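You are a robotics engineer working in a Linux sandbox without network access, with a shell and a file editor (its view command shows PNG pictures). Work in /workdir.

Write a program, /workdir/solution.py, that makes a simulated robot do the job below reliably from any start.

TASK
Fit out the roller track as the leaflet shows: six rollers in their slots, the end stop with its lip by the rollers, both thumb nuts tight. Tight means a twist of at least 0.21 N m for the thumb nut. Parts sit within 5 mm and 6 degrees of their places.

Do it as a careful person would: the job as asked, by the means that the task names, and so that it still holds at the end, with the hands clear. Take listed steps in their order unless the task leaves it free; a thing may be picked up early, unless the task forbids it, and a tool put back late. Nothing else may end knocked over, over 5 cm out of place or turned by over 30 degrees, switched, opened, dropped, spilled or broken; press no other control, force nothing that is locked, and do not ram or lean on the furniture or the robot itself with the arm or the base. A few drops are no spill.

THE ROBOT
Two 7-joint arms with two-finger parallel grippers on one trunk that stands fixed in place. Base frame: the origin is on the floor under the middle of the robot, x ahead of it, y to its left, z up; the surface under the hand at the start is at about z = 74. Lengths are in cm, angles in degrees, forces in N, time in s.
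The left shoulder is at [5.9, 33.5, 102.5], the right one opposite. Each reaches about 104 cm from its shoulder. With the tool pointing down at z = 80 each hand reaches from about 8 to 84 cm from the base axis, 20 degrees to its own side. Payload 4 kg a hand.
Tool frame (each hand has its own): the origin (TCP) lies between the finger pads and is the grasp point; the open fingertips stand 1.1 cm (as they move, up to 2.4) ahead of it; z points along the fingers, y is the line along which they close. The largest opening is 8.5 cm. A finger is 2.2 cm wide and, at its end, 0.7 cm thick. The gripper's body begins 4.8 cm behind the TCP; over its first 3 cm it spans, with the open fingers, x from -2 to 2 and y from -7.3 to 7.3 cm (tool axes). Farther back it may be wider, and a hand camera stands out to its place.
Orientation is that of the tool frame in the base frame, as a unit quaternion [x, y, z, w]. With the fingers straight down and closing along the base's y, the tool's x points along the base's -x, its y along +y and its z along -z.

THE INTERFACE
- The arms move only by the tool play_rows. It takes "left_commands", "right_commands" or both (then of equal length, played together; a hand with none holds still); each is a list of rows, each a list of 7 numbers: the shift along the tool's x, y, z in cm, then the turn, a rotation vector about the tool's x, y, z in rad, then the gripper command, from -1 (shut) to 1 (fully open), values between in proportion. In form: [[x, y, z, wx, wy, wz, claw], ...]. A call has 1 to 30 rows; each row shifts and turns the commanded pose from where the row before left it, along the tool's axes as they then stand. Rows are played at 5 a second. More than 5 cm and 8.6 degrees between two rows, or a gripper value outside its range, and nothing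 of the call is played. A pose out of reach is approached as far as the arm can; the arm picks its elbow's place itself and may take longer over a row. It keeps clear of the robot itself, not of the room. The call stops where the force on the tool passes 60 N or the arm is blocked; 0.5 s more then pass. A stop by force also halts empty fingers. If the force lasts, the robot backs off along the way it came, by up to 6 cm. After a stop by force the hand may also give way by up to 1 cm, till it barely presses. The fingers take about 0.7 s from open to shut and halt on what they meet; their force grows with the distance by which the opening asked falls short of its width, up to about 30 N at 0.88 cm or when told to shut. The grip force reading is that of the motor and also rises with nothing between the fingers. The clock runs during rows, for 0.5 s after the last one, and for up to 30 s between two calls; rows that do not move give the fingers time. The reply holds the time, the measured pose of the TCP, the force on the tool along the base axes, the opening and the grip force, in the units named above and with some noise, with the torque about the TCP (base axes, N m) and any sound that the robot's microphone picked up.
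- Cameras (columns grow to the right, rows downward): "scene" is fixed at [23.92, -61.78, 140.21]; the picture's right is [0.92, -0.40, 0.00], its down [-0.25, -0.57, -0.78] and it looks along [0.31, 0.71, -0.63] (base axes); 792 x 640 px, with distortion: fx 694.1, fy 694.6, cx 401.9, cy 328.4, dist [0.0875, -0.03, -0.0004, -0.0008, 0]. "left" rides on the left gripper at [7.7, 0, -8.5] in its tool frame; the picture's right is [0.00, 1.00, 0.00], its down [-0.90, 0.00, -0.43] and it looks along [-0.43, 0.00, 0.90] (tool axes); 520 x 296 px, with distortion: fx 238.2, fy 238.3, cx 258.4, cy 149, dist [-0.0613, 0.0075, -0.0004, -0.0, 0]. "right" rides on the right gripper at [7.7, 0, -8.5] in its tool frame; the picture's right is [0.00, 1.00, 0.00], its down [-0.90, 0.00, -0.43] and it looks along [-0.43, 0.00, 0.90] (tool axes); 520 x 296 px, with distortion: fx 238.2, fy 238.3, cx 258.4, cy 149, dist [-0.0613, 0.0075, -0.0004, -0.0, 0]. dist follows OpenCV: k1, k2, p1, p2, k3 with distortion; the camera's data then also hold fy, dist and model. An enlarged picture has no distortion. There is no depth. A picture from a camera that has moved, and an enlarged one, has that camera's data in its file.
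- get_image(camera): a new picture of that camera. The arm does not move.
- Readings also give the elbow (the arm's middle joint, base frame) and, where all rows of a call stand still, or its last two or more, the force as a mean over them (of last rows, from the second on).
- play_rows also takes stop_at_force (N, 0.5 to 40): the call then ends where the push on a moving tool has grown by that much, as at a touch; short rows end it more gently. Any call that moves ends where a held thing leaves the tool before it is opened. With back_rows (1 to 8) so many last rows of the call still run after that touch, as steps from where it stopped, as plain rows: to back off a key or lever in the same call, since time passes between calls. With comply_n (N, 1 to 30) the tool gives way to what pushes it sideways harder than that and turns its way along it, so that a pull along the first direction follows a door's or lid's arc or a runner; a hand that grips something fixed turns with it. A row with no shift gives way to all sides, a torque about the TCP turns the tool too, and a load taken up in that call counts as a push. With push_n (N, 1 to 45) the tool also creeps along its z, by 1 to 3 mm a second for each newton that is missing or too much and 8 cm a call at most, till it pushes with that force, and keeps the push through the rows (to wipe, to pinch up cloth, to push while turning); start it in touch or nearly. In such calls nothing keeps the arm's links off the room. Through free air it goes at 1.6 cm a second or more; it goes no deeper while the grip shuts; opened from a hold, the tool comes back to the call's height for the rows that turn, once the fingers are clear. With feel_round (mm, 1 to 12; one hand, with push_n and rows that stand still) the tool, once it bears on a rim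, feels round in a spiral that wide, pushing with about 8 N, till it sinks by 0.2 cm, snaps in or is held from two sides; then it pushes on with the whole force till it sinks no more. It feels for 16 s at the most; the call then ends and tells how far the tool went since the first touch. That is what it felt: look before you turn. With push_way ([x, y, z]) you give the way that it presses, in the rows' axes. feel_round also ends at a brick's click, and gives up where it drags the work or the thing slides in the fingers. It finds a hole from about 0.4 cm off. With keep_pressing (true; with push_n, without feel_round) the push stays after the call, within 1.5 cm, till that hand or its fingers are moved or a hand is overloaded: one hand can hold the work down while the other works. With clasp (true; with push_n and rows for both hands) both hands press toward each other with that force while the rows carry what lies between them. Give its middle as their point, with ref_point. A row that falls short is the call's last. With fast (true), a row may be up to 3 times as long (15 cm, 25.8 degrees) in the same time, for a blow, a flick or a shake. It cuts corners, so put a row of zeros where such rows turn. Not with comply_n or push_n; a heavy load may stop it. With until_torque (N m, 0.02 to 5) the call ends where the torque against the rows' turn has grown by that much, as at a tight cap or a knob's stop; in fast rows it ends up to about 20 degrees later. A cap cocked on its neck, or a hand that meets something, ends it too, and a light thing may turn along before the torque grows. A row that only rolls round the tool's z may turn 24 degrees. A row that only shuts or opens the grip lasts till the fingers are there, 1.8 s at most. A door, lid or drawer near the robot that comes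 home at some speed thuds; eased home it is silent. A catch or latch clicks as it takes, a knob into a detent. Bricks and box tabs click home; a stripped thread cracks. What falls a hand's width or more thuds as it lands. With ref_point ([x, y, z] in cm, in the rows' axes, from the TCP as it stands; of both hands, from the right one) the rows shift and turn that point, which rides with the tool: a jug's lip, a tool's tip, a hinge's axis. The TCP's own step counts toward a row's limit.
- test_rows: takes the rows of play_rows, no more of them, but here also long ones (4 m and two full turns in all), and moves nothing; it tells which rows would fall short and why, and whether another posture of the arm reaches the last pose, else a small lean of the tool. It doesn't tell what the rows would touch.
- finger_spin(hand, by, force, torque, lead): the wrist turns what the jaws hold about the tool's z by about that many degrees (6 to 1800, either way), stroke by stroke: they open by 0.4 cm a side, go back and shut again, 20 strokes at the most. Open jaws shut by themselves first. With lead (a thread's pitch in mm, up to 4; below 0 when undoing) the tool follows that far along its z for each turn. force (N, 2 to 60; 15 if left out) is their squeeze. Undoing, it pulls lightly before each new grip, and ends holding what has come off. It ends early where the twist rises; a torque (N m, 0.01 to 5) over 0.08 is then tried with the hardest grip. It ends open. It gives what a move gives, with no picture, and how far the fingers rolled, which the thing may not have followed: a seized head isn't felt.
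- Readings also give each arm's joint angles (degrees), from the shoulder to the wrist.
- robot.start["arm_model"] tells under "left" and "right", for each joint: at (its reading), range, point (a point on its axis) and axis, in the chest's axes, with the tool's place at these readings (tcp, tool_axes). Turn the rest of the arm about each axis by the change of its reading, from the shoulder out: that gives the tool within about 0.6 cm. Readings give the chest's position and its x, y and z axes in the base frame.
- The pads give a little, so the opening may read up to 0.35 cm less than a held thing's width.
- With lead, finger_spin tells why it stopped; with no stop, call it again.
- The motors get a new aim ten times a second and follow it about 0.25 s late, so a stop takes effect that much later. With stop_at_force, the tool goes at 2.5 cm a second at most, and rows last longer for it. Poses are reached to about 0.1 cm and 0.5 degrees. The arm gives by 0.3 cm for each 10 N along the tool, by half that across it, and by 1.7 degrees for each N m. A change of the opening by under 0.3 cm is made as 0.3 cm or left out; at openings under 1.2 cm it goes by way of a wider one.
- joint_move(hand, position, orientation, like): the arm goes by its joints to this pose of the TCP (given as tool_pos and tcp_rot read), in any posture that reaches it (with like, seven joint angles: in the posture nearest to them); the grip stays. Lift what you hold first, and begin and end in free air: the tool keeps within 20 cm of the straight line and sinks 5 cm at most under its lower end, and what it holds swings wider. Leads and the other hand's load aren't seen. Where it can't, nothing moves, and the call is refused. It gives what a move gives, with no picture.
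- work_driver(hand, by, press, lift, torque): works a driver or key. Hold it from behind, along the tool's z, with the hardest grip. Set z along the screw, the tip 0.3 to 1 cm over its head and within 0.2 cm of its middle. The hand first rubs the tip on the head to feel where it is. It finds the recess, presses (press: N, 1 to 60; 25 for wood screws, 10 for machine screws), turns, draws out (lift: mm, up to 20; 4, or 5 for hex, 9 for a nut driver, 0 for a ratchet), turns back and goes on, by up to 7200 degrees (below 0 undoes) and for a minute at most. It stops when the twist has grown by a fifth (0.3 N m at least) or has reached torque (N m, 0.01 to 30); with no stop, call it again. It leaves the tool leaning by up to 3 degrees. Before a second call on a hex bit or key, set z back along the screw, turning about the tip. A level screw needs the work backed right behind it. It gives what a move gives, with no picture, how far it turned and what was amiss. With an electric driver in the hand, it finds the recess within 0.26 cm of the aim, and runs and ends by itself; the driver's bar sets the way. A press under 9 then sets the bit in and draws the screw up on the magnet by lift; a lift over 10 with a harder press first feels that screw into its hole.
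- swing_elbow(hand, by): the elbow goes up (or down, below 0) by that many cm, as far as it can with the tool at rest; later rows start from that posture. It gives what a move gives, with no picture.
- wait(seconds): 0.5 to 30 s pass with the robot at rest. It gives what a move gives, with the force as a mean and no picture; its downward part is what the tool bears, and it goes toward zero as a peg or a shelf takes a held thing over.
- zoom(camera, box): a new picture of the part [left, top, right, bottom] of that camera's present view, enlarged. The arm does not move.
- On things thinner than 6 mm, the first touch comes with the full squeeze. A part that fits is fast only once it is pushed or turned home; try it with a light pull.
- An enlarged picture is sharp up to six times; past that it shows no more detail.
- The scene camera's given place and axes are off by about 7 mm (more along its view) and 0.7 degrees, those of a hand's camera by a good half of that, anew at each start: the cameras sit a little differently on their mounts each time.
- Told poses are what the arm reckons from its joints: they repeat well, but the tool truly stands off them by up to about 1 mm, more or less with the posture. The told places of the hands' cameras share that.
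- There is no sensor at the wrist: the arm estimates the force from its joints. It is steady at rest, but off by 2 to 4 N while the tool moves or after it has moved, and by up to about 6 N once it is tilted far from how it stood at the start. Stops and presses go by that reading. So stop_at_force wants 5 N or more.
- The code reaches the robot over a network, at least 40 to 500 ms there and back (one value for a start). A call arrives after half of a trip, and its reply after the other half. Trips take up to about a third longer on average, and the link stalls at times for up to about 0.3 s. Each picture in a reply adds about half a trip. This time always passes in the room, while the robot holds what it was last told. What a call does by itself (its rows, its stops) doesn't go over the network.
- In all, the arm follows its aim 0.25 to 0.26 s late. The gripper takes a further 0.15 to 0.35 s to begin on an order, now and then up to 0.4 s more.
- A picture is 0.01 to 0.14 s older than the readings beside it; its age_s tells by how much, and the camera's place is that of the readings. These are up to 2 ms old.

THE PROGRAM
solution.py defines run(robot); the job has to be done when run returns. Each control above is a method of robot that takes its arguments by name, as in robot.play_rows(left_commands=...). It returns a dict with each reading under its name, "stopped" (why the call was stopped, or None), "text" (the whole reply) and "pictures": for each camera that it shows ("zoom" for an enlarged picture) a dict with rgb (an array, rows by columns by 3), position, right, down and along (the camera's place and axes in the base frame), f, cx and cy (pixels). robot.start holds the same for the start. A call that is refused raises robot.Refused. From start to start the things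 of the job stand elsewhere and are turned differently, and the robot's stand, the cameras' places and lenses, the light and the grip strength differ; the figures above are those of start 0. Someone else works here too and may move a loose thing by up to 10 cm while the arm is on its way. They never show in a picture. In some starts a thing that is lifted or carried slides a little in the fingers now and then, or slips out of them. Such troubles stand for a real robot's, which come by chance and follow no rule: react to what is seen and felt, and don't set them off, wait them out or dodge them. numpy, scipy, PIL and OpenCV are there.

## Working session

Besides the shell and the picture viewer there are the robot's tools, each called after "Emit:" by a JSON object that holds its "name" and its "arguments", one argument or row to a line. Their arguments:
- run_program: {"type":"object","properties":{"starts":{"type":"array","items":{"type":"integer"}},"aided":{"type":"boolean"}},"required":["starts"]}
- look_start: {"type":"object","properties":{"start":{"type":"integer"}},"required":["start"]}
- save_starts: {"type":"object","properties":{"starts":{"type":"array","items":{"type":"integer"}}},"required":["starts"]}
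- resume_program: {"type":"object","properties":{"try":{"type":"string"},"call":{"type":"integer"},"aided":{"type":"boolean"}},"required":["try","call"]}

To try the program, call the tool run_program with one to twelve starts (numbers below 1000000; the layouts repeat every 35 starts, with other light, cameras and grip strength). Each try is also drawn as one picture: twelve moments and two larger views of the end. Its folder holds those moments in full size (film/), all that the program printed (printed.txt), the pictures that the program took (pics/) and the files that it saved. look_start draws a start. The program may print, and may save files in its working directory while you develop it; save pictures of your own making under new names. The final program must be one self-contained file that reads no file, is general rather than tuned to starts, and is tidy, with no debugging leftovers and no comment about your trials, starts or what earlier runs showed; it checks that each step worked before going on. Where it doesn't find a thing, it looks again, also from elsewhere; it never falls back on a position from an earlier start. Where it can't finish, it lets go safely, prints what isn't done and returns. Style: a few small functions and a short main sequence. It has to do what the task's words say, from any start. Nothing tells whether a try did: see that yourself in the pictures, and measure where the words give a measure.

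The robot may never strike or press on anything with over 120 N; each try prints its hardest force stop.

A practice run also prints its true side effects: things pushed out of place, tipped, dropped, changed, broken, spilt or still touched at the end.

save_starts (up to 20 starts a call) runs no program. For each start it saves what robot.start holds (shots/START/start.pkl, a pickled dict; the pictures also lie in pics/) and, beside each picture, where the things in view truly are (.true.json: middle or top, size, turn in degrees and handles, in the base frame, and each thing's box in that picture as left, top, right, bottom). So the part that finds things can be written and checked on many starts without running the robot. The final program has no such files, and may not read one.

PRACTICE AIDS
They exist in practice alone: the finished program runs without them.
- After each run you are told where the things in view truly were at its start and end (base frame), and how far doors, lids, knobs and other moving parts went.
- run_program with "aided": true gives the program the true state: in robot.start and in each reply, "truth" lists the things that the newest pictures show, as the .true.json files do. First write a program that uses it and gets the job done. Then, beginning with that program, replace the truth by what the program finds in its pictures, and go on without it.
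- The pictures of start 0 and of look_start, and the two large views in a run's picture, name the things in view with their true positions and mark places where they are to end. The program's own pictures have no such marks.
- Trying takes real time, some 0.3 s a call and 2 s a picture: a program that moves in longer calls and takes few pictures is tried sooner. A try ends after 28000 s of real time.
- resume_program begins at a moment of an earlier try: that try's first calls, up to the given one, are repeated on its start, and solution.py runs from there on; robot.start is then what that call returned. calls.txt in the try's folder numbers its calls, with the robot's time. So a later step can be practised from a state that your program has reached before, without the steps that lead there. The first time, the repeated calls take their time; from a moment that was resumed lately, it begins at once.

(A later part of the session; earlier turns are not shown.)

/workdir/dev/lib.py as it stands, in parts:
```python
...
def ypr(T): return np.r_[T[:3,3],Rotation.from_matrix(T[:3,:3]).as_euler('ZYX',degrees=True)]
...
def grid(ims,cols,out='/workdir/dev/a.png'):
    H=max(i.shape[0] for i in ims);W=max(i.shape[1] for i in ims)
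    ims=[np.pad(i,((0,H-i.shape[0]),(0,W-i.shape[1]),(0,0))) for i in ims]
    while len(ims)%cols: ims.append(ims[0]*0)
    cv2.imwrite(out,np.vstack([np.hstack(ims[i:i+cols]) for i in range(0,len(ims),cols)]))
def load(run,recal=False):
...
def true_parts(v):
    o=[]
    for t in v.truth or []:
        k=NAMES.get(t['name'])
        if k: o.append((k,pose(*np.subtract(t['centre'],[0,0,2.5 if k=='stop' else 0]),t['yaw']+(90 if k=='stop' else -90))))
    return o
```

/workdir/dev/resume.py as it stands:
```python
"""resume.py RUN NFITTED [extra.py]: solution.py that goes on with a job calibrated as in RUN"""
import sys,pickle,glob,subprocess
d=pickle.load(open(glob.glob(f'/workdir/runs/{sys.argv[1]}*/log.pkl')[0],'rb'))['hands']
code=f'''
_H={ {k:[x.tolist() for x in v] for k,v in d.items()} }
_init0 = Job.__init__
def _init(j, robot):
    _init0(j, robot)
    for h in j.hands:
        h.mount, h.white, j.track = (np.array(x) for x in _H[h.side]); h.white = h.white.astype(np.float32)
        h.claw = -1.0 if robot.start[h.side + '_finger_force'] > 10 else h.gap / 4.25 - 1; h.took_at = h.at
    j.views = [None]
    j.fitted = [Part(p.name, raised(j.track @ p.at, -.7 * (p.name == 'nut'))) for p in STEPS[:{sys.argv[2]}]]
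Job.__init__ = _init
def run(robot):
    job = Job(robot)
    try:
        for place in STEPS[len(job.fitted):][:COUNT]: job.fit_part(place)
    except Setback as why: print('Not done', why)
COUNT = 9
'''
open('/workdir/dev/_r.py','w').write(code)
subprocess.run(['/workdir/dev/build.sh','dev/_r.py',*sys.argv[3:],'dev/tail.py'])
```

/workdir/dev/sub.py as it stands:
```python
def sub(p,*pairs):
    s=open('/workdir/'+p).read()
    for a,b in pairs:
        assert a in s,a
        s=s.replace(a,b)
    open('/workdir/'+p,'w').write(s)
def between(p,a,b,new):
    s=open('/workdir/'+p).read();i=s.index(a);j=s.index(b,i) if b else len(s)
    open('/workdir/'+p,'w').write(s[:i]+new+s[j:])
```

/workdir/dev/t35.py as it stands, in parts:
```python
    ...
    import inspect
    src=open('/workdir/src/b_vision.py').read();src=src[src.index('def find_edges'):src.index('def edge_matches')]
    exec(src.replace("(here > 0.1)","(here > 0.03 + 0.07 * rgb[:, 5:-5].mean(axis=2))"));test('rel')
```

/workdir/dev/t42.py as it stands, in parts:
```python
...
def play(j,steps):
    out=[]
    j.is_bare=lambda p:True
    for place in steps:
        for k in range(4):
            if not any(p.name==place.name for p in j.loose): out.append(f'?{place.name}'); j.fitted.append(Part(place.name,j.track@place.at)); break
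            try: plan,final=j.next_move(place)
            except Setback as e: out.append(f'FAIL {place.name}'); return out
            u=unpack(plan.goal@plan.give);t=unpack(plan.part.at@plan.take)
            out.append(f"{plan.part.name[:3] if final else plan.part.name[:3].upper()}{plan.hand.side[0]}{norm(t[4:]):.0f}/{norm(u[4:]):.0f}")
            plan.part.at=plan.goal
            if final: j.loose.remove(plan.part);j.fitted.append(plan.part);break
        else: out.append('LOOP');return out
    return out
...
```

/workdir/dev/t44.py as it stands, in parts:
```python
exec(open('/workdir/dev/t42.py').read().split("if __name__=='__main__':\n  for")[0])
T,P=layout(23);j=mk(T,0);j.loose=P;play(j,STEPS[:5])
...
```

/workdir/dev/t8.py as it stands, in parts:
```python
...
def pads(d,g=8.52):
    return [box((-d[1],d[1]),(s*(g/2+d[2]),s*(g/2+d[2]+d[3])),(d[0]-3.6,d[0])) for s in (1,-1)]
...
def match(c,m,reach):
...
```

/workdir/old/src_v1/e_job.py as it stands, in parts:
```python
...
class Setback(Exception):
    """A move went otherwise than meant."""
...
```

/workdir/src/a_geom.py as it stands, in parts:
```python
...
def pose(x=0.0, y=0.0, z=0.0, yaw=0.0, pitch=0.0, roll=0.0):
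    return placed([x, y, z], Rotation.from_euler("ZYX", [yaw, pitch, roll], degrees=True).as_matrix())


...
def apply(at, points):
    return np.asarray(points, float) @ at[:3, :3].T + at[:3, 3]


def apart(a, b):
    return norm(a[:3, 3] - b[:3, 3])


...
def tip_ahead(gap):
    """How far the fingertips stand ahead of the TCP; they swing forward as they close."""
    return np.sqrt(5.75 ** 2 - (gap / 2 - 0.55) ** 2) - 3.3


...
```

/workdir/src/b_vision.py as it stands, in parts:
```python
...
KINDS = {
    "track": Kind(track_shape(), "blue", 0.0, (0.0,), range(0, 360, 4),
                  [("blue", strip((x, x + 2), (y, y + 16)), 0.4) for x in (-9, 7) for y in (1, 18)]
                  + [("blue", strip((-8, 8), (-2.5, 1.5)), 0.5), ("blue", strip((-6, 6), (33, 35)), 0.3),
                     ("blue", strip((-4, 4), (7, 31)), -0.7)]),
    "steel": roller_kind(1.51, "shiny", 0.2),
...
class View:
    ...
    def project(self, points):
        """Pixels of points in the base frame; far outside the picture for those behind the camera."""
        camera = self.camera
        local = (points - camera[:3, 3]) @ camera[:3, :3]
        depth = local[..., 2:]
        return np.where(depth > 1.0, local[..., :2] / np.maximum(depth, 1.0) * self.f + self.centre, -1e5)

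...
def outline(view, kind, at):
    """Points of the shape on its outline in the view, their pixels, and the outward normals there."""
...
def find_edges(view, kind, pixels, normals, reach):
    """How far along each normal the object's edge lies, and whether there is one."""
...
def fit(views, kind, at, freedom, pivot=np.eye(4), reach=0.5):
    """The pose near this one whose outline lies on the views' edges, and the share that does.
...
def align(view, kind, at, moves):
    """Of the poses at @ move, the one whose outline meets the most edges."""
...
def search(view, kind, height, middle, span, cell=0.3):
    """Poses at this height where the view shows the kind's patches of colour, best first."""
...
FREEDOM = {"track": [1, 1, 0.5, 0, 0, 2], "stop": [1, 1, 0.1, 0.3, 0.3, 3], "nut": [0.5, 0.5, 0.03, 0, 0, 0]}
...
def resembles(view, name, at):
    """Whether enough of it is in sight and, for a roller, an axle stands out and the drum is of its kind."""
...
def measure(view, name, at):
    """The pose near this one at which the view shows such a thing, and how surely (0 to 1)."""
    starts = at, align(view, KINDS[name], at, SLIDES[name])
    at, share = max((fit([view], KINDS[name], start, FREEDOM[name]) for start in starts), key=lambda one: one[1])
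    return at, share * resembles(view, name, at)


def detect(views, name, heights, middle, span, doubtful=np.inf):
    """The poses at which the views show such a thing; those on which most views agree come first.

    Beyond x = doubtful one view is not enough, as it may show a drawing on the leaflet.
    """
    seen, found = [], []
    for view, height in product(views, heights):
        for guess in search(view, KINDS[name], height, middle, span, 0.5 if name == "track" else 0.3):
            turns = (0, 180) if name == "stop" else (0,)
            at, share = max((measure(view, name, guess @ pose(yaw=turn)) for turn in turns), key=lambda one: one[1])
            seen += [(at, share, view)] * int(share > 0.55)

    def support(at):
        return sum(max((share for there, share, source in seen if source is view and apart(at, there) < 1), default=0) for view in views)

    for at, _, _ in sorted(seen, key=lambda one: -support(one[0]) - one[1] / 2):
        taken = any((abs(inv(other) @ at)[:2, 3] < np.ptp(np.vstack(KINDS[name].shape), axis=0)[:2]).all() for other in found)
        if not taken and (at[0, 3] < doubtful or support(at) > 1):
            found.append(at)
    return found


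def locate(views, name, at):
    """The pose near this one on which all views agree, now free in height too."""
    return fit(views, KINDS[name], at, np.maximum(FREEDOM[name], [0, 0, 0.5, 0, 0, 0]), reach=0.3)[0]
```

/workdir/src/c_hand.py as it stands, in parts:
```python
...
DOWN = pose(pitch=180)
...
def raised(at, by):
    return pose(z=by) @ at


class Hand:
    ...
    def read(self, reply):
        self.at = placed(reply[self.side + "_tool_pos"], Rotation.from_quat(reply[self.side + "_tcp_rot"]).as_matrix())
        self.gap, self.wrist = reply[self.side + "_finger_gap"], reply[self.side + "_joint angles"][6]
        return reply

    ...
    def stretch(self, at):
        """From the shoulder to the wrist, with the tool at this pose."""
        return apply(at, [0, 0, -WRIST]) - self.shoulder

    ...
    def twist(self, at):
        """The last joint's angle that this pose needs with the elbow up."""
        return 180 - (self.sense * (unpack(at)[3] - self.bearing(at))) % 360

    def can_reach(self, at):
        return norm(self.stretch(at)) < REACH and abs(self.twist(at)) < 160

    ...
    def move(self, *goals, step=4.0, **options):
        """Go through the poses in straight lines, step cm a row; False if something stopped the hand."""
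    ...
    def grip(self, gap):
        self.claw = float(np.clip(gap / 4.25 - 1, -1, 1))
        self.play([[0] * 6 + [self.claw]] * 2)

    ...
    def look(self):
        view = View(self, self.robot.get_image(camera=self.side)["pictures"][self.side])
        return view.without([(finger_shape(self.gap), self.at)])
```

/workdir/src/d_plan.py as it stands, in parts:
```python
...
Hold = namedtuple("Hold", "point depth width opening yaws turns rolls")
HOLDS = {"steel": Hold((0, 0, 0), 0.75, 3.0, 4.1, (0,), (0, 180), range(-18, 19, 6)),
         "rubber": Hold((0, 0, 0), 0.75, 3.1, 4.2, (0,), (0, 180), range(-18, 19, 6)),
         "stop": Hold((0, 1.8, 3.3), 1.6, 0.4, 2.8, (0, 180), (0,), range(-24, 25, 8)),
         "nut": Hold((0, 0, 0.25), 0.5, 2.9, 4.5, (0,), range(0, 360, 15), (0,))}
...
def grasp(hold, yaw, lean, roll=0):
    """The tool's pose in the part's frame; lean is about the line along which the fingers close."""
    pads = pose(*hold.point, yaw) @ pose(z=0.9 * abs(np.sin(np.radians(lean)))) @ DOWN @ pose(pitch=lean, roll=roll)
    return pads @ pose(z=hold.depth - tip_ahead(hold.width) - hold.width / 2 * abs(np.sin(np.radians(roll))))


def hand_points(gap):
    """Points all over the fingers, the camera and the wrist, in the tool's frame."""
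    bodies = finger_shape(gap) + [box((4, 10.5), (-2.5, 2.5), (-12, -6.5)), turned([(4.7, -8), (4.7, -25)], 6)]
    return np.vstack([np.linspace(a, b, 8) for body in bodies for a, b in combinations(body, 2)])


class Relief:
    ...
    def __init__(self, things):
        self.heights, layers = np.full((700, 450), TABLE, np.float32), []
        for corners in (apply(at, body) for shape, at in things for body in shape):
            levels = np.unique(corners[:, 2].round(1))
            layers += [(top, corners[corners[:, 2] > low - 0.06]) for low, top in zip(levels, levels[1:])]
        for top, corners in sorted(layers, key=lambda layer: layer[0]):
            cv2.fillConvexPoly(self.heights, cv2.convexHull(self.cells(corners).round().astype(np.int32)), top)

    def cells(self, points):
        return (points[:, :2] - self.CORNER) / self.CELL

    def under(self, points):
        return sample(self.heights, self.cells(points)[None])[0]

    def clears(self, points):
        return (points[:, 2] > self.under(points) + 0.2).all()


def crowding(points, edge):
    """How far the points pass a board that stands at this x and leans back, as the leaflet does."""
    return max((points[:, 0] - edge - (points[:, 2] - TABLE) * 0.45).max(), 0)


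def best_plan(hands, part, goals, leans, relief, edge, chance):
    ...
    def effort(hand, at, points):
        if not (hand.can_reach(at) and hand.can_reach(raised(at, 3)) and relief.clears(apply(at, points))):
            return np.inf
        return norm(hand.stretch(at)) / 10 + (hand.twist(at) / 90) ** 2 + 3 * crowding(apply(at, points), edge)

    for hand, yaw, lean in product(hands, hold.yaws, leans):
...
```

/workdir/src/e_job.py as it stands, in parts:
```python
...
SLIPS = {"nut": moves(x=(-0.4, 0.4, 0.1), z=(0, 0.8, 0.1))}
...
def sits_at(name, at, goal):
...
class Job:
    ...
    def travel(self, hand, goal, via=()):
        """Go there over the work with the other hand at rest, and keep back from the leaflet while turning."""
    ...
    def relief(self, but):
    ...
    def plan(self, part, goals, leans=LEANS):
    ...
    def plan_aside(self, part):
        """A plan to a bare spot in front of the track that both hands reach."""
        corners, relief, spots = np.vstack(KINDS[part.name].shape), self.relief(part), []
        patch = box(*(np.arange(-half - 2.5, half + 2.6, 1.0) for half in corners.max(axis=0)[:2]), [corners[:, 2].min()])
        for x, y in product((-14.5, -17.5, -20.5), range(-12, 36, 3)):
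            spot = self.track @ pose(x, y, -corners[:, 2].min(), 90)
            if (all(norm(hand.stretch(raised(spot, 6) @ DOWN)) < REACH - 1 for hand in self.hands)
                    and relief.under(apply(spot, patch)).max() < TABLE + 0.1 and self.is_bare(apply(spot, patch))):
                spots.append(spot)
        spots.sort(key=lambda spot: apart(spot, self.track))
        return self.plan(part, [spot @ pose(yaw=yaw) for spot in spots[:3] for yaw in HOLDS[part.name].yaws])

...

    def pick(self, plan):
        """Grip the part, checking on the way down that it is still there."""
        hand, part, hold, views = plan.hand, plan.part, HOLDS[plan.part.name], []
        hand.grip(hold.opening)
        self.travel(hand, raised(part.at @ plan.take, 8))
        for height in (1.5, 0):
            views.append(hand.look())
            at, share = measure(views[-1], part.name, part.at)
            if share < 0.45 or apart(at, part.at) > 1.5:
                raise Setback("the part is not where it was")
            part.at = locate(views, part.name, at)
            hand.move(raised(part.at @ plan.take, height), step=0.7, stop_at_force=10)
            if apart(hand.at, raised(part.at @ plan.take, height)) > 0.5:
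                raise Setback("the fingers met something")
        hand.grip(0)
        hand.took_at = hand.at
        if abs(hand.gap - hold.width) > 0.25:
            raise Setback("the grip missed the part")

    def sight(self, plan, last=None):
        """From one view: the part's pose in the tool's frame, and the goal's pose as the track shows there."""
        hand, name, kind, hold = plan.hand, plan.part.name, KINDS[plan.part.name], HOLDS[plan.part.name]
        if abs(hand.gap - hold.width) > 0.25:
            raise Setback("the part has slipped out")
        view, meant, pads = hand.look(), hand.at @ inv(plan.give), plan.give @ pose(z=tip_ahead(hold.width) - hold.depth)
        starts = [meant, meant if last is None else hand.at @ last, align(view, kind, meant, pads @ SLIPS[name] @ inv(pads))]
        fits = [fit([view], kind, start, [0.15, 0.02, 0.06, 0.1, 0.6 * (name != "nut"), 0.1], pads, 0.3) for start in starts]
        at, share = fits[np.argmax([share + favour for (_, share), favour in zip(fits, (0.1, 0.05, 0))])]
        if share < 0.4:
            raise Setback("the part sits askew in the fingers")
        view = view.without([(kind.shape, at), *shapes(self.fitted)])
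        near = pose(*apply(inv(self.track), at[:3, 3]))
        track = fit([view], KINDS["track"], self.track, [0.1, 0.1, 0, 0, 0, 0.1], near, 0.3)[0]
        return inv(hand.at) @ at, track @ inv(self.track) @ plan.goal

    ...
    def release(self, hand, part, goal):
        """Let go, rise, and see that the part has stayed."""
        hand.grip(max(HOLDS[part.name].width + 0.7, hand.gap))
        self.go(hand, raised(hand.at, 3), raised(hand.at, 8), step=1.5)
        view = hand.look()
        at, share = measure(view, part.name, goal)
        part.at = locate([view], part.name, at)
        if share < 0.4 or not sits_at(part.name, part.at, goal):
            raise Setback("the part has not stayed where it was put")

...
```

View /workdir/dev/a.png

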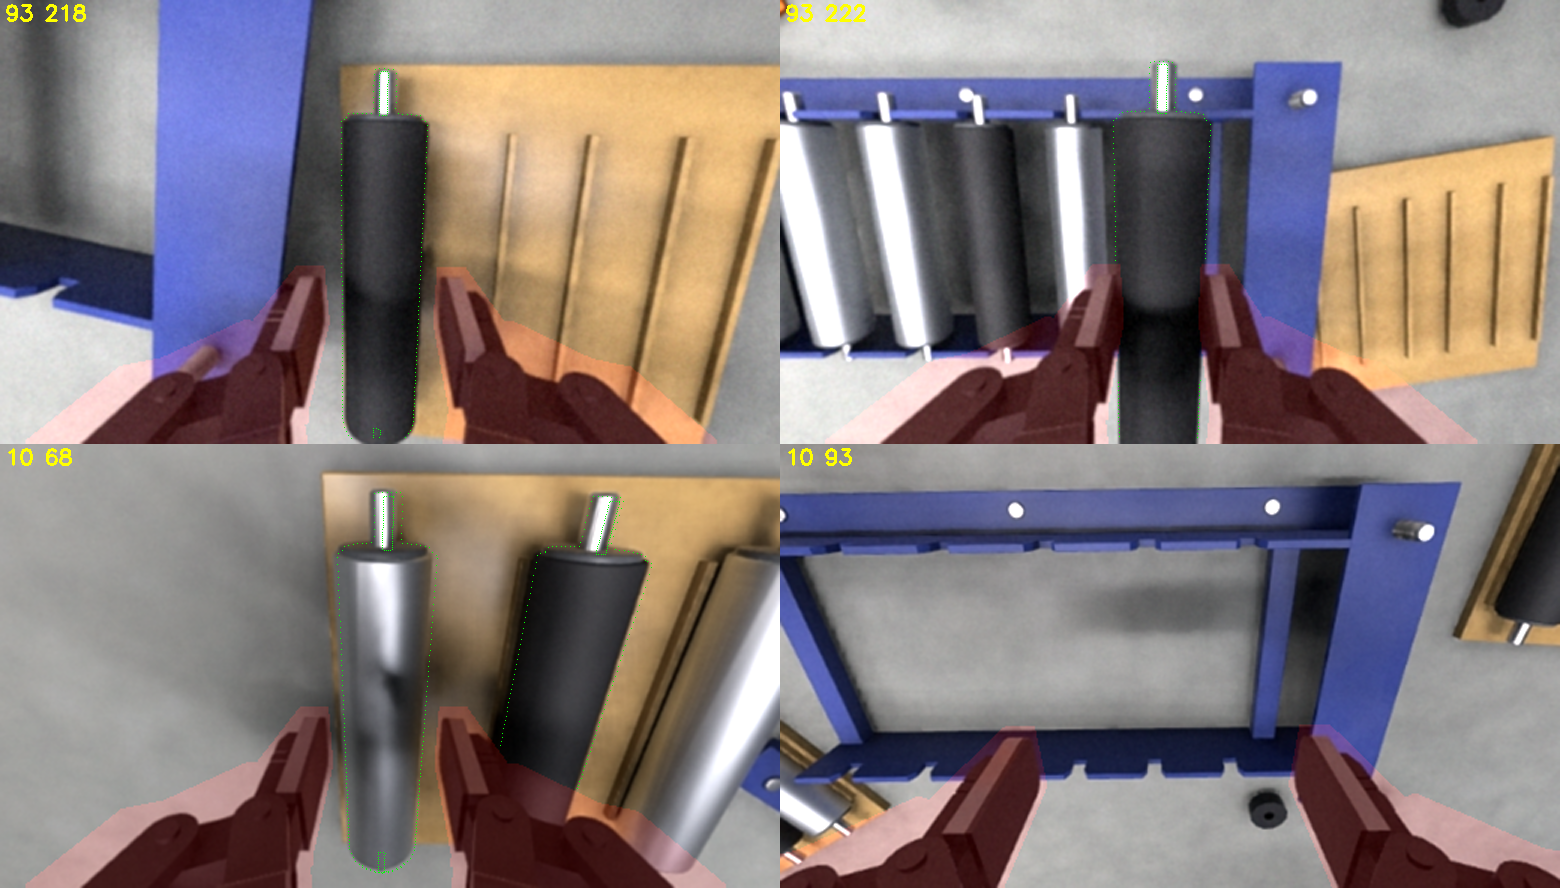

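```bash
cd /workdir && python3 - <<'EOF'
import re,glob,numpy as np
S={}
for f in glob.glob('runs/020*/log.txt'):
    for l in open(f):
        if m:=re.search(r'sight (\w+) .* sh \[([^]]*)\]',l): 
            v=np.array(m[2].split(),float);S.setdefault(m[1],[]).append(v)
for k,v in S.items(): v=np.array(v);print(k,np.sort(v[:,:3].max(1))[:8],'track',np.sort(v[:,3])[:8])
EOF
cat > dev/t52.py <<'EOF'
exec(open('/workdir/dev/lib.py').read())
V=load('020_start93');v=V[222];true=min((at for k,at in true_parts(v) if k=='rubber'),key=lambda a:apart(a,v.tool))
for c in ('shade','black'):
  for faint in (.3,.5):
    K=KINDS['rubber']._replace(colour=c,faint=faint)
    at,sh=fit([v],K,true,[0.15,0.02,0.06,0.1,0.6,0.1],reach=.3);print(c,faint,sh,ypr(inv(true)@at))
P,px,nm=outline(v,K,true);print(len(P));off,fd=find_edges(v,KINDS['rubber'],px,nm,2.5);print(fd.mean(),np.c_[px,off,fd][::4].round(1))
EOF
python3 dev/t52.py
```

```text
nut [0.74 0.76 0.8  0.8  0.81 0.82 0.83 0.83] track [0.   0.   0.   0.22 0.24 0.25 0.31 0.32]
steel [0.59 0.61 0.62 0.64 0.65 0.69 0.7  0.71] track [0.38 0.44 0.52 0.52 0.53 0.53 0.59 0.6 ]
rubber [0.68 0.69 0.7  0.71 0.72 0.72 0.74 0.74] track [0.52 0.54 0.57 0.58 0.59 0.59 0.61 0.62]
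stop [0.8  0.81 0.82 0.83 0.84 0.84 0.84 0.86] track [0.6  0.62 0.62 0.63 0.64 0.64 0.67 0.67]
shade 0.3 0.8324022346368715 [-0.14 -0.01  0.01 -0.09 -0.18 -0.  ]
shade 0.5 0.8324022346368715 [-0.14 -0.01  0.01 -0.09 -0.19 -0.  ]
black 0.3 0.8202247191011236 [-0.12 -0.01  0.02 -0.09 -0.22 -0.  ]
black 0.5 0.8146067415730337 [-0.12 -0.01  0.01 -0.09 -0.22 -0.  ]
177
0.9322033898305084 [[286.6  82.7   1.4   1. ]
 [285.9  97.4   1.1   1. ]
 [285.4 111.8   0.8   1. ]
 [284.8 125.7   0.8   1. ]
 [284.2 139.4   0.8   1. ]
 [283.7 152.6   0.7   1. ]
 [283.1 165.5   0.8   1. ]
 [279.5 255.5  -0.3   1. ]
 [279.  266.   -0.    1. ]
 [278.6 276.2  -0.3   1. ]
 [278.2 286.2  -0.1   1. ]
 [225.6 287.7   0.4   1. ]
 [225.4 277.7   0.2   1. ]
 [225.2 267.5   0.1   1. ]
 [225.  257.   -0.    1. ]
 [223.3 166.8  -0.8   1. ]
 [223.1 153.9  -2.8   0. ]
 [222.8 140.6  -1.8   1. ]
 [222.6 126.9  -0.5   1. ]
 [222.3 112.9  -0.8   1. ]
 [222.1  98.5  -3.2   0. ]
 [221.8  83.7   0.1   1. ]
 [282.5  78.2   1.2   1. ]
 [233.8  73.9   0.7   1. ]
 [263.9  73.9  -0.2   1. ]
 [275.8  74.7   0.5   1. ]
 [263.2  48.1   0.7   1. ]
 [262.9  63.7   0.1   1. ]
 [245.9  68.   -1.    1. ]
 [246.   52.6  -0.9   1. ]
 [249.5  40.5  -0.8   1. ]
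 [261.4  41.   -0.    1. ]
 [257.6  48.   -0.6   1. ]
 [257.5  54.1  -0.6   1. ]
 [257.4  60.1  -0.6   1. ]
 [257.4  66.1  -0.6   1. ]
 [257.3  71.9  -0.7   1. ]
 [254.7  75.3   2.    1. ]
 [251.2  72.9   0.2   1. ]
 [251.2  67.    0.1   1. ]
 [251.3  61.    0.4   1. ]
 [251.3  55.    0.5   1. ]
 [251.4  48.9   0.6   1. ]
 [251.4  42.8   0.7   1. ]
 [257.1  42.6  -0.7   1. ]]
```

```bash
cd /workdir && cat > dev/t52.py <<'EOF'
exec(open('/workdir/dev/lib.py').read())
V=load('020_start93');v=V[222];true=min((at for k,at in true_parts(v) if k=='rubber'),key=lambda a:apart(a,v.tool))
hold=HOLDS['rubber'];kind=KINDS['rubber']
for lean in (12,-12):
    give=grasp(hold,0,lean);meant=v.tool@inv(give);pads=give@pose(z=tip_ahead(hold.width)-hold.depth)
    print(ypr(meant),ypr(true),v.gap)
    for s in (meant,align(v,kind,meant,pads@SLIPS['rubber']@inv(pads))):
        at,sh=fit([v],kind,s,[0.15,0.02,0.06,0.1,0.6,0.1],pads,.3);print('   ',sh,ypr(s),ypr(at))
EOF
python3 dev/t52.py
```

```text
[ 65.    -6.92  86.63 179.96   0.17   0.34] [65.  -6.9 86.5 -1.   0.   0. ] 3.13
    0.3743016759776536 [ 65.    -6.92  86.63 179.96   0.17   0.34] [ 64.86  -6.97  86.59 179.76   0.19   0.34]
    0.4301675977653631 [ 65.04  -6.92  86.38 179.95  -2.83   0.34] [ 65.04  -6.98  86.4  179.76  -2.78   0.35]
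[  65.08   -6.92   86.64 -179.88   24.17    0.37] [65.  -6.9 86.5 -1.   0.   0. ] 3.13
    0.22272727272727272 [  65.08   -6.92   86.64 -179.88   24.17    0.37] [  64.96   -6.96   86.63 -179.97   24.05    0.34]
    0.3559322033898305 [ 65.1   -6.92  86.14 179.95  -2.83   0.34] [ 65.06  -6.98  86.16 179.79  -2.7    0.35]
```

```bash
cd /workdir && python3 - <<'EOF'
exec(open('dev/sub.py').read())
sub('src/d_plan.py',
('@ DOWN @ pose(pitch=lean, roll=roll)','@ DOWN @ pose(roll=roll) @ pose(pitch=lean)'),
('range(-18, 19, 6)','range(-24, 25, 6)'),
('''        for top, corners in sorted(layers, key=lambda layer: layer[0]):
            cv2.fillConvexPoly(self.heights, cv2.convexHull(self.cells(corners).round().astype(np.int32)), top)
''','''        for top, corners in sorted(layers, key=lambda layer: layer[0]):
            cv2.fillConvexPoly(self.heights, cv2.convexHull(self.cells(corners).round().astype(np.int32)), top)
        widened = (cv2.dilate(self.heights, cv2.getStructuringElement(cv2.MORPH_ELLIPSE, (size, size))) for size in (1, 3, 5, 7))
        self.heights = cv2.merge(list(widened))
'''),
('''    def under(self, points):
''','''    def under(self, points):
        """For each point the greatest heights within 0, 1, 2 and 3 cells."""
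'''),
('''    def clears(self, points):
        return (points[:, 2] > self.under(points) + 0.2).all()
''','''    def tightness(self, points):
        """0 with room all round the points, more where things come close, endless where they touch."""
        margins = (points[:, 2:] > self.under(points) + 0.2).all(axis=0).sum()
        return (np.inf, 12, 5, 2, 0)[margins]
'''),
('''        if not (hand.can_reach(at) and hand.can_reach(raised(at, 3)) and relief.clears(apply(at, points))):
            return np.inf
        return norm(hand.stretch(at)) / 10 + (hand.twist(at) / 90) ** 2 + 3 * crowding(apply(at, points), edge)
''','''        if not (hand.can_reach(at) and hand.can_reach(raised(at, 3))):
            return np.inf
        points = apply(at, points)
        return norm(hand.stretch(at)) / 10 + (hand.twist(at) / 90) ** 2 + relief.tightness(points) + 3 * crowding(points, edge)
'''))
sub('src/e_job.py',
('relief.under(apply(spot, patch)).max()','relief.under(apply(spot, patch))[:, 0].max()'),
('[0.15, 0.02, 0.06, 0.1, 0.6 * (name != "nut"), 0.1]','[0.15, 0.02, 0.06, 0.1, 0.6 * (name != "nut"), 0.3]'),
('if share < 0.4:\n            raise Setback("the part sits askew','if share < 0.3:\n            raise Setback("the part sits askew'))
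between('src/e_job.py','    def pick(self','        hand.grip(0)','''    def pick(self, plan):
        """Grip the part, checking on the way down that it is still there."""
        hand, part, hold, views = plan.hand, plan.part, HOLDS[plan.part.name], []
        hand.grip(hold.opening)
        self.travel(hand, part.at @ plan.take @ pose(z=-8))
        for back in (1.5, 0):
            views.append(hand.look())
            at, share = measure(views[-1], part.name, part.at)
            if share < 0.45 or apart(at, part.at) > 1.5 or not resembles(views[0], part.name, at):
                raise Setback("the part is not where it was")
            part.at = locate(views, part.name, at)
            hand.move(part.at @ plan.take @ pose(z=-back), step=0.7, stop_at_force=10)
            if apart(hand.at, part.at @ plan.take @ pose(z=-back)) > 0.5:
                raise Setback("the fingers met something")
''')
sub('src/b_vision.py',
('''    at, share = max((fit([view], KINDS[name], start, FREEDOM[name]) for start in starts), key=lambda one: one[1])
    return at, share * resembles(view, name, at)
''','''    return max((fit([view], KINDS[name], start, FREEDOM[name]) for start in starts), key=lambda one: one[1])
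'''),
('* int(share > 0.55)','* int(share > 0.55 and resembles(view, name, at))'))
sub('src/e_job.py',('if share < 0.4 or not sits_at(part.name, part.at, goal):','if share < 0.4 or not (resembles(view, part.name, at) and sits_at(part.name, part.at, goal)):'))
EOF
python3 - <<'EOF'
s=open('/workdir/dev/t42.py').read()
s=s.replace('''{norm(u[4:]):.0f}")''','''{norm(u[4:]):.0f}"+''.join(f'!{w}{c}' for w,c in(('t',j.relief(plan.part).tightness(apply(plan.part.at@plan.take,hand_points(HOLDS[plan.part.name].opening)))),('g',j.relief(plan.part).tightness(apply(plan.goal@plan.give,hand_points(HOLDS[plan.part.name].width+.7))))) if c))''')
open('/workdir/dev/t42.py','w').write(s)
EOF
python3 dev/t42.py | sed -E 's/ (ste|rub)[lr]0\/0\b( |$)/\2/g;s/ (ste|rub)[lr]0\/0\b( |$)/\2/g'
```

```text
0 [60.  -8.8] NUTl0/0 stel0/0!g2 ster0/0!g2 rubl0/0!g2 rubr0/0!g2 stol0/0 nutr0/0 nutr0/0 6s
1 [60.  -8.8] stel0/0!g2 ster0/0!g2 rubl0/0!g2 rubr0/0!g2 stol0/0 nutr6/6 nutr9/9 4s
2 [60.  -8.8] stel0/0!g2 ster0/0!g2 rubl0/0!g2 rubr0/0!g2 stol0/0 nutr6/6 nutl9/9 3s
3 [60.  -8.8] stel0/0!g2 ster0/0!g2 rubl0/0!g2 rubr0/0!g2 stol0/0 nutl9/9 nutr12/12 4s
4 [60.  -8.8] stel0/0!g2 ster0/0!g2 rubl0/0!g2 rubr0/0!g2 stol4/4 nutr0/0 nutr9/9 4s
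5 [65.  -8.8] NUTl0/0 NUTr8/8!t2 stel0/0!g2 ster12/12!g2 rubl0/0!g2 rubr0/0!g2 stol9/4 nutr3/3 nutr0/0 8s
6 [60.   1.2] stel0/0!g2 stel0/0!g2 rubl0/0!g2 rubr0/0!g2 stol0/0 nutr0/0 nutl3/3 4s
7 [ 60.  -18.8] stel0/0!g2 ster0/0!g2 rubr0/0!g2 rubl0/0!g2 stor16/0 nutr0/0 nutr0/0!t5 3s
8 [60.  -8.8] stel4/4!g2 ster0/0!g2 rubl0/0!g2 rubr12/12!g2 stol0/0 nutr3/3!t5 nutr9/9 4s
9 [60.  -8.8] NUTr0/0 stel0/0!g2 ster0/0!g2 rubl0/0!g2 rubr0/0!g2 stol0/0 nutr0/0 nutr9/9 7s
10 [60.  -8.8] STOl12/12!t5 NUTl32/32!t2 stel0/0!g2 ster0/0!g2 rubl0/0!g2 rubr0/0!g2 stol11/8 nutr0/0 nutr3/3!t5 6s
11 [ 65.  -13.8] stel0/0!g2 ster4/4!g2 rubr0/0!g2 rubl4/4!g2 stor33/32 nutr0/0 NUTr24/24 nutr0/0 4s
12 [ 60.  -13.8] NUTr0/0 stel0/0!g2 ster0/0!g2 rubl0/0!g2 rubr0/0!g2 stol0/0 nutr0/0 nutr9/9 7s
13 [ 65.  -18.8] NUTr0/0 stel0/0!g2 ster0/0!g2 rubr0/0!g2 rubl8/8!g2 stor22/16 nutr0/0 nutr9/9 5s
14 [ 65.  -13.8] NUTr0/0 stel0/0!g2 ster4/4!g2 rubl0/0!g2 rubr0/0!g2 stol12/12 nutr0/0 nutr9/9 5s
15 [60.  -3.8] stel0/0!g2 stel0/0!g2 rubl0/0!g2 rubr0/0!g2 stol0/0 nutl3/3 nutl6/6 4s
16 [60.  -8.8] NUTl0/0 stel0/0!g2 ster0/0!g2 rubl0/0!g2 rubr0/0!g2 stol0/0 nutr0/0 nutr9/9 5s
17 [60.  -8.8] NUTr0/0 stel0/0!g2 ster0/0!g2 rubl0/0!g2 rubr0/0!g2 stol8/8 nutr0/0 nutr0/0 6s
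18 [60.   1.2] NUTl0/0 stel0/0!g2 stel0/0!g2 rubl0/0!g2 rubl0/0!g2 stol0/0 nutl0/0 nutl6/6 7s
19 [ 60.  -13.8] STOl8/0!t2 stel0/0!g2 ster0/0!g2 rubr0/0!g2 rubl0/0!g2 stol0/0 nutr3/3 nutl9/9 5s
20 [ 65.  -18.8] NUTr0/0 stel0/0!g2 ster0/0!g2 rubr4/4!g2 rubl8/8!g2 STOl16/16 stor0/0 nutr0/0 NUTr16/16 nutr0/0 7s
21 [ 60.  -18.8] NUTr0/0 stel0/0!g2 ster0/0!g2 rubr0/0!g2 rubl0/0!g2 stor24/24 nutr0/0 nutr0/0 5s
22 [60.  -3.8] NUTl0/0 stel0/0!g2 ster12/12!g2 rubl0/0!g2 rubr0/0!g2 stol0/0 nutr0/0 nutl3/3 6s
23 [ 65.  -13.8] stel0/0!g2 ster4/4!g2 rubl0/0!g2 rubr24/4!t2!g2 STOl8/8 stor0/0 nutr3/3 NUTr24/24 nutr0/0 4s
24 [70.  -8.8] NUTl0/0 NUTl0/0 stel0/0!g2 ster24/24!g2 ster8/8 rubl0/0!g2 rubr4/4!g2 stol20/12!t5 nutr9/9 nutr0/0 7s
25 [ 60.  -13.8] stel0/0!g2 ster0/0!g2 rubl0/0!g2 rubr0/0!g2 stol0/0 nutr0/0 nutr3/3 4s
26 [60.  -8.8] NUTl0/0 stel0/0!g2 ster0/0!g2 rubr0/0!g2 rubl0/0!g2 stol0/0 nutr0/0 nutr3/3 6s
27 [60.  -3.8] NUTl0/0 NUTl0/0 stel0/0!g2 stel8/8!g2 rubl0/0!g2 rubr0/0!g2 stol4/4 nutr0/0 nutr0/0 8s
28 [ 65.  -13.8] NUTr0/0 stel0/0!g2 ster4/4!g2 rubl0/0!g2 rubr0/0!g2 stol14/12!t2 nutr0/0 NUTr24/24 nutr0/0 4s
29 [60.  -8.8] stel0/0!g2 ster0/0!g2 rubl0/0!g2 rubr0/0!g2 stol8/8 nutr0/0 nutr9/9 4s
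30 [60.  -8.8] NUTl0/0 stel0/0!g2 ster0/0!g2 rubl0/0!g2 rubr0/0!g2 stol0/0 nutr0/0 nutr6/6 6s
31 [ 65.  -13.8] NUTr4/4 stel0/0!g2 ster4/4!g2 rubr0/0!g2 rubl4/4!g2 stor33/32 nutr0/0 nutr0/0 6s
32 [60.  -8.8] stel0/0!g2 ster0/0!g2 rubr0/0!g2 rubl0/0!g2 stol0/0 nutr0/0 nutr12/12 4s
33 [60.  -8.8] NUTl0/0 stel0/0!g2 ster0/0!g2 rubl0/0!g2 rubr0/0!g2 stol0/0 nutr0/0 nutr6/6 6s
34 [60.  -8.8] STOl0/0 stel0/0!g2 ster0/0!g2 rubl0/0!g2 rubr0/0!g2 stor0/0 nutr0/0 nutr6/6 5s
```

```bash
cd /workdir && python3 - <<'EOF'
exec(open('dev/sub.py').read())
sub('src/d_plan.py',('(np.inf, 12, 5, 2, 0)','(np.inf, 6, 1.5, 0.5, 0)'),('range(-24, 25, 6)','range(-18, 19, 6)'))
EOF
python3 dev/t42.py 5 7 8 10 13 19 23 24 28| sed -E 's/!g0.5//g;s/ (ste|rub)[lr]0\/0\b( |$)/\2/g;s/ (ste|rub)[lr]0\/0\b( |$)/\2/g'; python3 dev/resume.py 020_start93 5; sed -i 's/^COUNT = 9/COUNT = 1/' solution.py
```

```text
5 [65.  -8.8] NUTl0/0 NUTr8/8!t0.5 ster12/12 stol9/4 nutr3/3 nutr0/0 6s
7 [ 60.  -18.8] ster0/0 stor16/0 nutr0/0 nutr0/0!t1.5 3s
8 [60.  -8.8] stel0/0!t0.5 rubl0/0 rubr12/12 stol0/0 nutr3/3!t1.5 nutr9/9 3s
10 [60.  -8.8] STOl12/12!t1.5 NUTl32/32!t0.5 ster0/0 stol4/4!t1.5 nutr0/0 nutr3/3!t1.5 5s
13 [ 65.  -18.8] NUTr0/0 ster0/0 rubl8/8 stor22/16 nutr0/0 nutr9/9 5s
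19 [ 60.  -13.8] STOl8/0!t0.5 ster0/0 stol0/0 nutr3/3 nutl9/9 4s
23 [ 65.  -13.8] ster4/4 rubr27/24!t1.5 STOl8/8 stor0/0 nutr3/3 NUTr24/24 nutr0/0 4s
24 [70.  -8.8] NUTl0/0 NUTl0/0 ster24/24 ster8/8 rubr4/4 stol20/12!t1.5 nutr9/9 nutr0/0 5s
28 [ 65.  -13.8] NUTr0/0 ster4/4 stol14/12!t0.5 nutr0/0 NUTr24/24 nutr0/0 4s
```

Emit:
{"name": "resume_program", "arguments": {
  "try": "020_start93",
  "call": 123,
  "aided": true
}}

```text
start 93: the program ran to its end; ended at 346 s after 43 calls; force stops 0; side effects: none; picture: runs/021_start93/film.png
truly, at the start (base frame, cm): steel roller middle [61.2, -25.4, 76.3], turned 99.0 degrees; steel roller middle [54.0, 41.4, 76.3], turned 98.0 degrees; steel roller middle [62.2, -31.5, 76.3], turned 99.0 degrees; rubber roller middle [54.8, 35.3, 76.3], turned 98.0 degrees; steel roller middle [55.7, 29.1, 76.3], turned 98.0 degrees; rubber roller middle [60.2, -19.2, 76.3], turned 99.0 degrees; end stop middle [75.4, 24.9, 76.5], turned 31.0 degrees; thumb nut middle [80.8, 5.4, 74.8], turned -88.0 degrees; thumb nut middle [78.7, -25.1, 74.8], turned -7.0 degrees; roller board middle [61.2, -25.4, 74.6], turned -81.0 degrees; tape hub middle [60.3, -45.6, 76.4], turned 90.0 degrees; hub board middle [65.0, -51.0, 74.6], turned -90.0 degrees; tape hub middle [69.7, -51.0, 76.4], turned 90.0 degrees; tape hub middle [60.3, -56.4, 76.4], turned 90.0 degrees; roller board middle [54.8, 35.3, 74.6], turned -82.0 degrees
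truly, at the end (base frame, cm): steel roller middle [65.2, 8.0, 78.0], turned 90.0 degrees; steel roller middle [65.2, 13.0, 78.0], turned 90.0 degrees; steel roller middle [65.1, -2.0, 78.0], turned 90.0 degrees; rubber roller middle [65.0, 3.0, 78.0], turned 90.0 degrees; steel roller middle [65.1, 18.0, 78.0], turned 90.0 degrees; rubber roller middle [65.1, -7.0, 78.0], turned 90.0 degrees; end stop middle [75.4, 24.9, 76.5], turned 31.0 degrees; thumb nut middle [80.8, 5.4, 74.8], turned -88.0 degrees; thumb nut middle [78.7, -25.1, 74.8], turned -7.0 degrees; roller board middle [61.2, -25.4, 74.6], turned -81.0 degrees; roller board middle [54.8, 35.2, 74.6], turned -82.0 degrees; address label middle [59.6, 57.5, 81.5], turned -90.0 degrees; roller track leaflet middle [96.4, 3.0, 87.3], turned -90.0 degrees; label feeder middle [63.6, 57.5, 77.7], turned -90.0 degrees; tape hub middle [60.3, -45.6, 76.4], turned 90.0 degrees
truly, parts that move: teal mailer right inner wall turns from 90 (shut) to 0 (open) degrees: 0 at the start, 0 to 0 on the way, 0 at the end; teal mailer right wall top turns from 90 (shut) to 0 (open) degrees: 0 at the start, 0 to 0 on the way, 0 at the end; teal mailer right outer wall turns from 90 (shut) to 0 (open) degrees: -0 at the start, -0 to -0 on the way, -0 at the end; teal mailer right back ear turns from 90 (shut) to 0 (open) degrees: 0 at the start, 0 to 0 on the way, 0 at the end
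```

```bash
cd /workdir && python3 - <<'EOF'
import re,glob,numpy as np
for d in sorted(glob.glob('runs/01[45]*')+glob.glob('runs/020*')):
    o=[];name=None
    for l in open(d+'/log.txt'):
        if m:=re.match(r'\[(\d+)\] PLAN (\w+)',l): name=m[2];o.append([name[:3],0,0,0])
        if m:=re.match(r'\[(\d+)\] sight (\w+) slip \[([^]]*)\]',l):
            v=np.array(m[3].split(),float)
            for k,i in((1,0),(2,2),(3,4)): o[-1][k]=max(o[-1][k],v[i],key=abs)
    big=[f'{i}{n}({x:.2f},{z:.2f},{p:.1f})' for i,(n,x,z,p) in enumerate(o) if abs(x)>.28 or abs(z)>.24 or abs(p)>1.8]
    if big: print(d[5:],*big)
EOF
grep -h -B3 -A1 "left the tool" runs/008_start45/log.txt runs/015_start85/log.txt | sed -E 's/ +/ /g' | cut -c1-330
```

```text
014_start71 2ste(0.52,0.02,-0.3)
014_start74 3ste(0.05,-0.13,-2.6)
014_start75 1nut(0.67,-0.77,0.0)
014_start76 4rub(0.48,-0.48,3.3)
015_start80 0sto(0.06,0.73,0.6)
015_start85 7sto(0.05,0.60,-0.4)
020_start125 8sto(-0.25,0.97,2.6)
[53] measure nut [63.25 -0.53 74.74 -0. 0. 0. ] sh 0.67 [0.67 0.67] ERR [-0.05 0.07 -0.06] 0.0 true [63.3, -0.6, 74.8] tilt 0
[54] > play_r r 4 {'stop_at_force': 10} t=137.1 [ 63.33 -0.52 77.02 -179.89 -0.11 -0.11] gap 4.53 F [1.5, 1.9, 3.4] Tz 0.25 q7 -27.5 
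[55] > play_r r 2 t=138.7 [ 63.3 -0.5 76.84 -179.89 0.11 0. ] gap 3.0 F [-0.1, 1.0, 0.1] Tz 0.07 q7 -27.3 
[56] > play_r r 22 t=141.1 [ 56.23 -2.04 88.5 -153.29 0.14 -0.09] gap 0.0 F [0.3, 1.6, 0.1] Tz 0.15 q7 -5.9 {'stopped': 'stopped in row 9 (right hand): the held thing left the tool; the commanded pose is now the measured one', 'heard': 'thud', 'stopped in row 9 (right hand)': 'the held thing left the tool; the commanded pose is 
[56] SETBACK in travel the hand was stopped on its way
--
[275] > play_r l 4 {'stop_at_force': 10} t=782.0 [ 74.96 11.98 76.95 119.77 -7.7 -4.82] gap 4.41 F [-0.5, 1.5, -0.1] Tz -0.13 q7 44.0 
[276] > play_r l 2 t=783.6 [ 74.97 11.98 76.94 119.77 -7.7 -4.82] gap 2.93 F [-0.5, 1.5, 0.0] Tz -0.13 q7 44.0 
[276] gripping nut gap 2.93 ERR [-0.02 0.01 -0.12] 0.0 true [75.1, 11.7, 74.8] tilt 0
[277] > play_r l 19 t=786.8 [ 70.37 -4.74 88.47 149.89 -4.67 -7.65] gap 0.0 F [-1.4, 2.3, -1.3] Tz -0.01 q7 -0.8 {'stopped': 'stopped in row 12 (left hand): the held thing left the tool; the commanded pose is now the measured one', 'stopped in row 12 (left hand)': 'the held thing left the tool; the commanded pose is now the meas
[277] SETBACK in travel the hand was stopped on its way
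```

```bash
cd /workdir; cat > dev/t53.py <<'EOF'
exec(open('/workdir/dev/lib.py').read())
ims=[]
for run,ns in (('008_start45',range(40,140)),('018',[64]),('020_start95',range(160,200))):
    V=load(run);k=0
    for n in ns:
        if n not in V: continue
        v=V[n]
        for t in v.truth or []:
            if t['name']=='thumb nut' and norm(np.array(t['centre'])-v.told[:3,3])<24 and (t['tilt']>45 or run>'02') and k<8:
                p=v.project(np.array(t['centre'],float));r=2.6*v.f/norm(np.array(t['centre'])-v.told[:3,3])
                M=np.array([[r/130,0,p[0]-r],[0,r/130,p[1]-r]])
                im=cv2.warpAffine(v.rgb[:,:,::-1],M,(260,260),flags=cv2.WARP_INVERSE_MAP|cv2.INTER_CUBIC)
                im=np.clip(np.maximum(im,0)**.7*330,0,255).astype('u1');cv2.putText(im,f"{n} t{t['tilt']} z{t['centre'][2]}",(3,15),0,.5,(0,0,255),1);ims.append(im);k+=1
grid(ims,6)
EOF
python3 dev/t53.py
```

```text
(no output)
```

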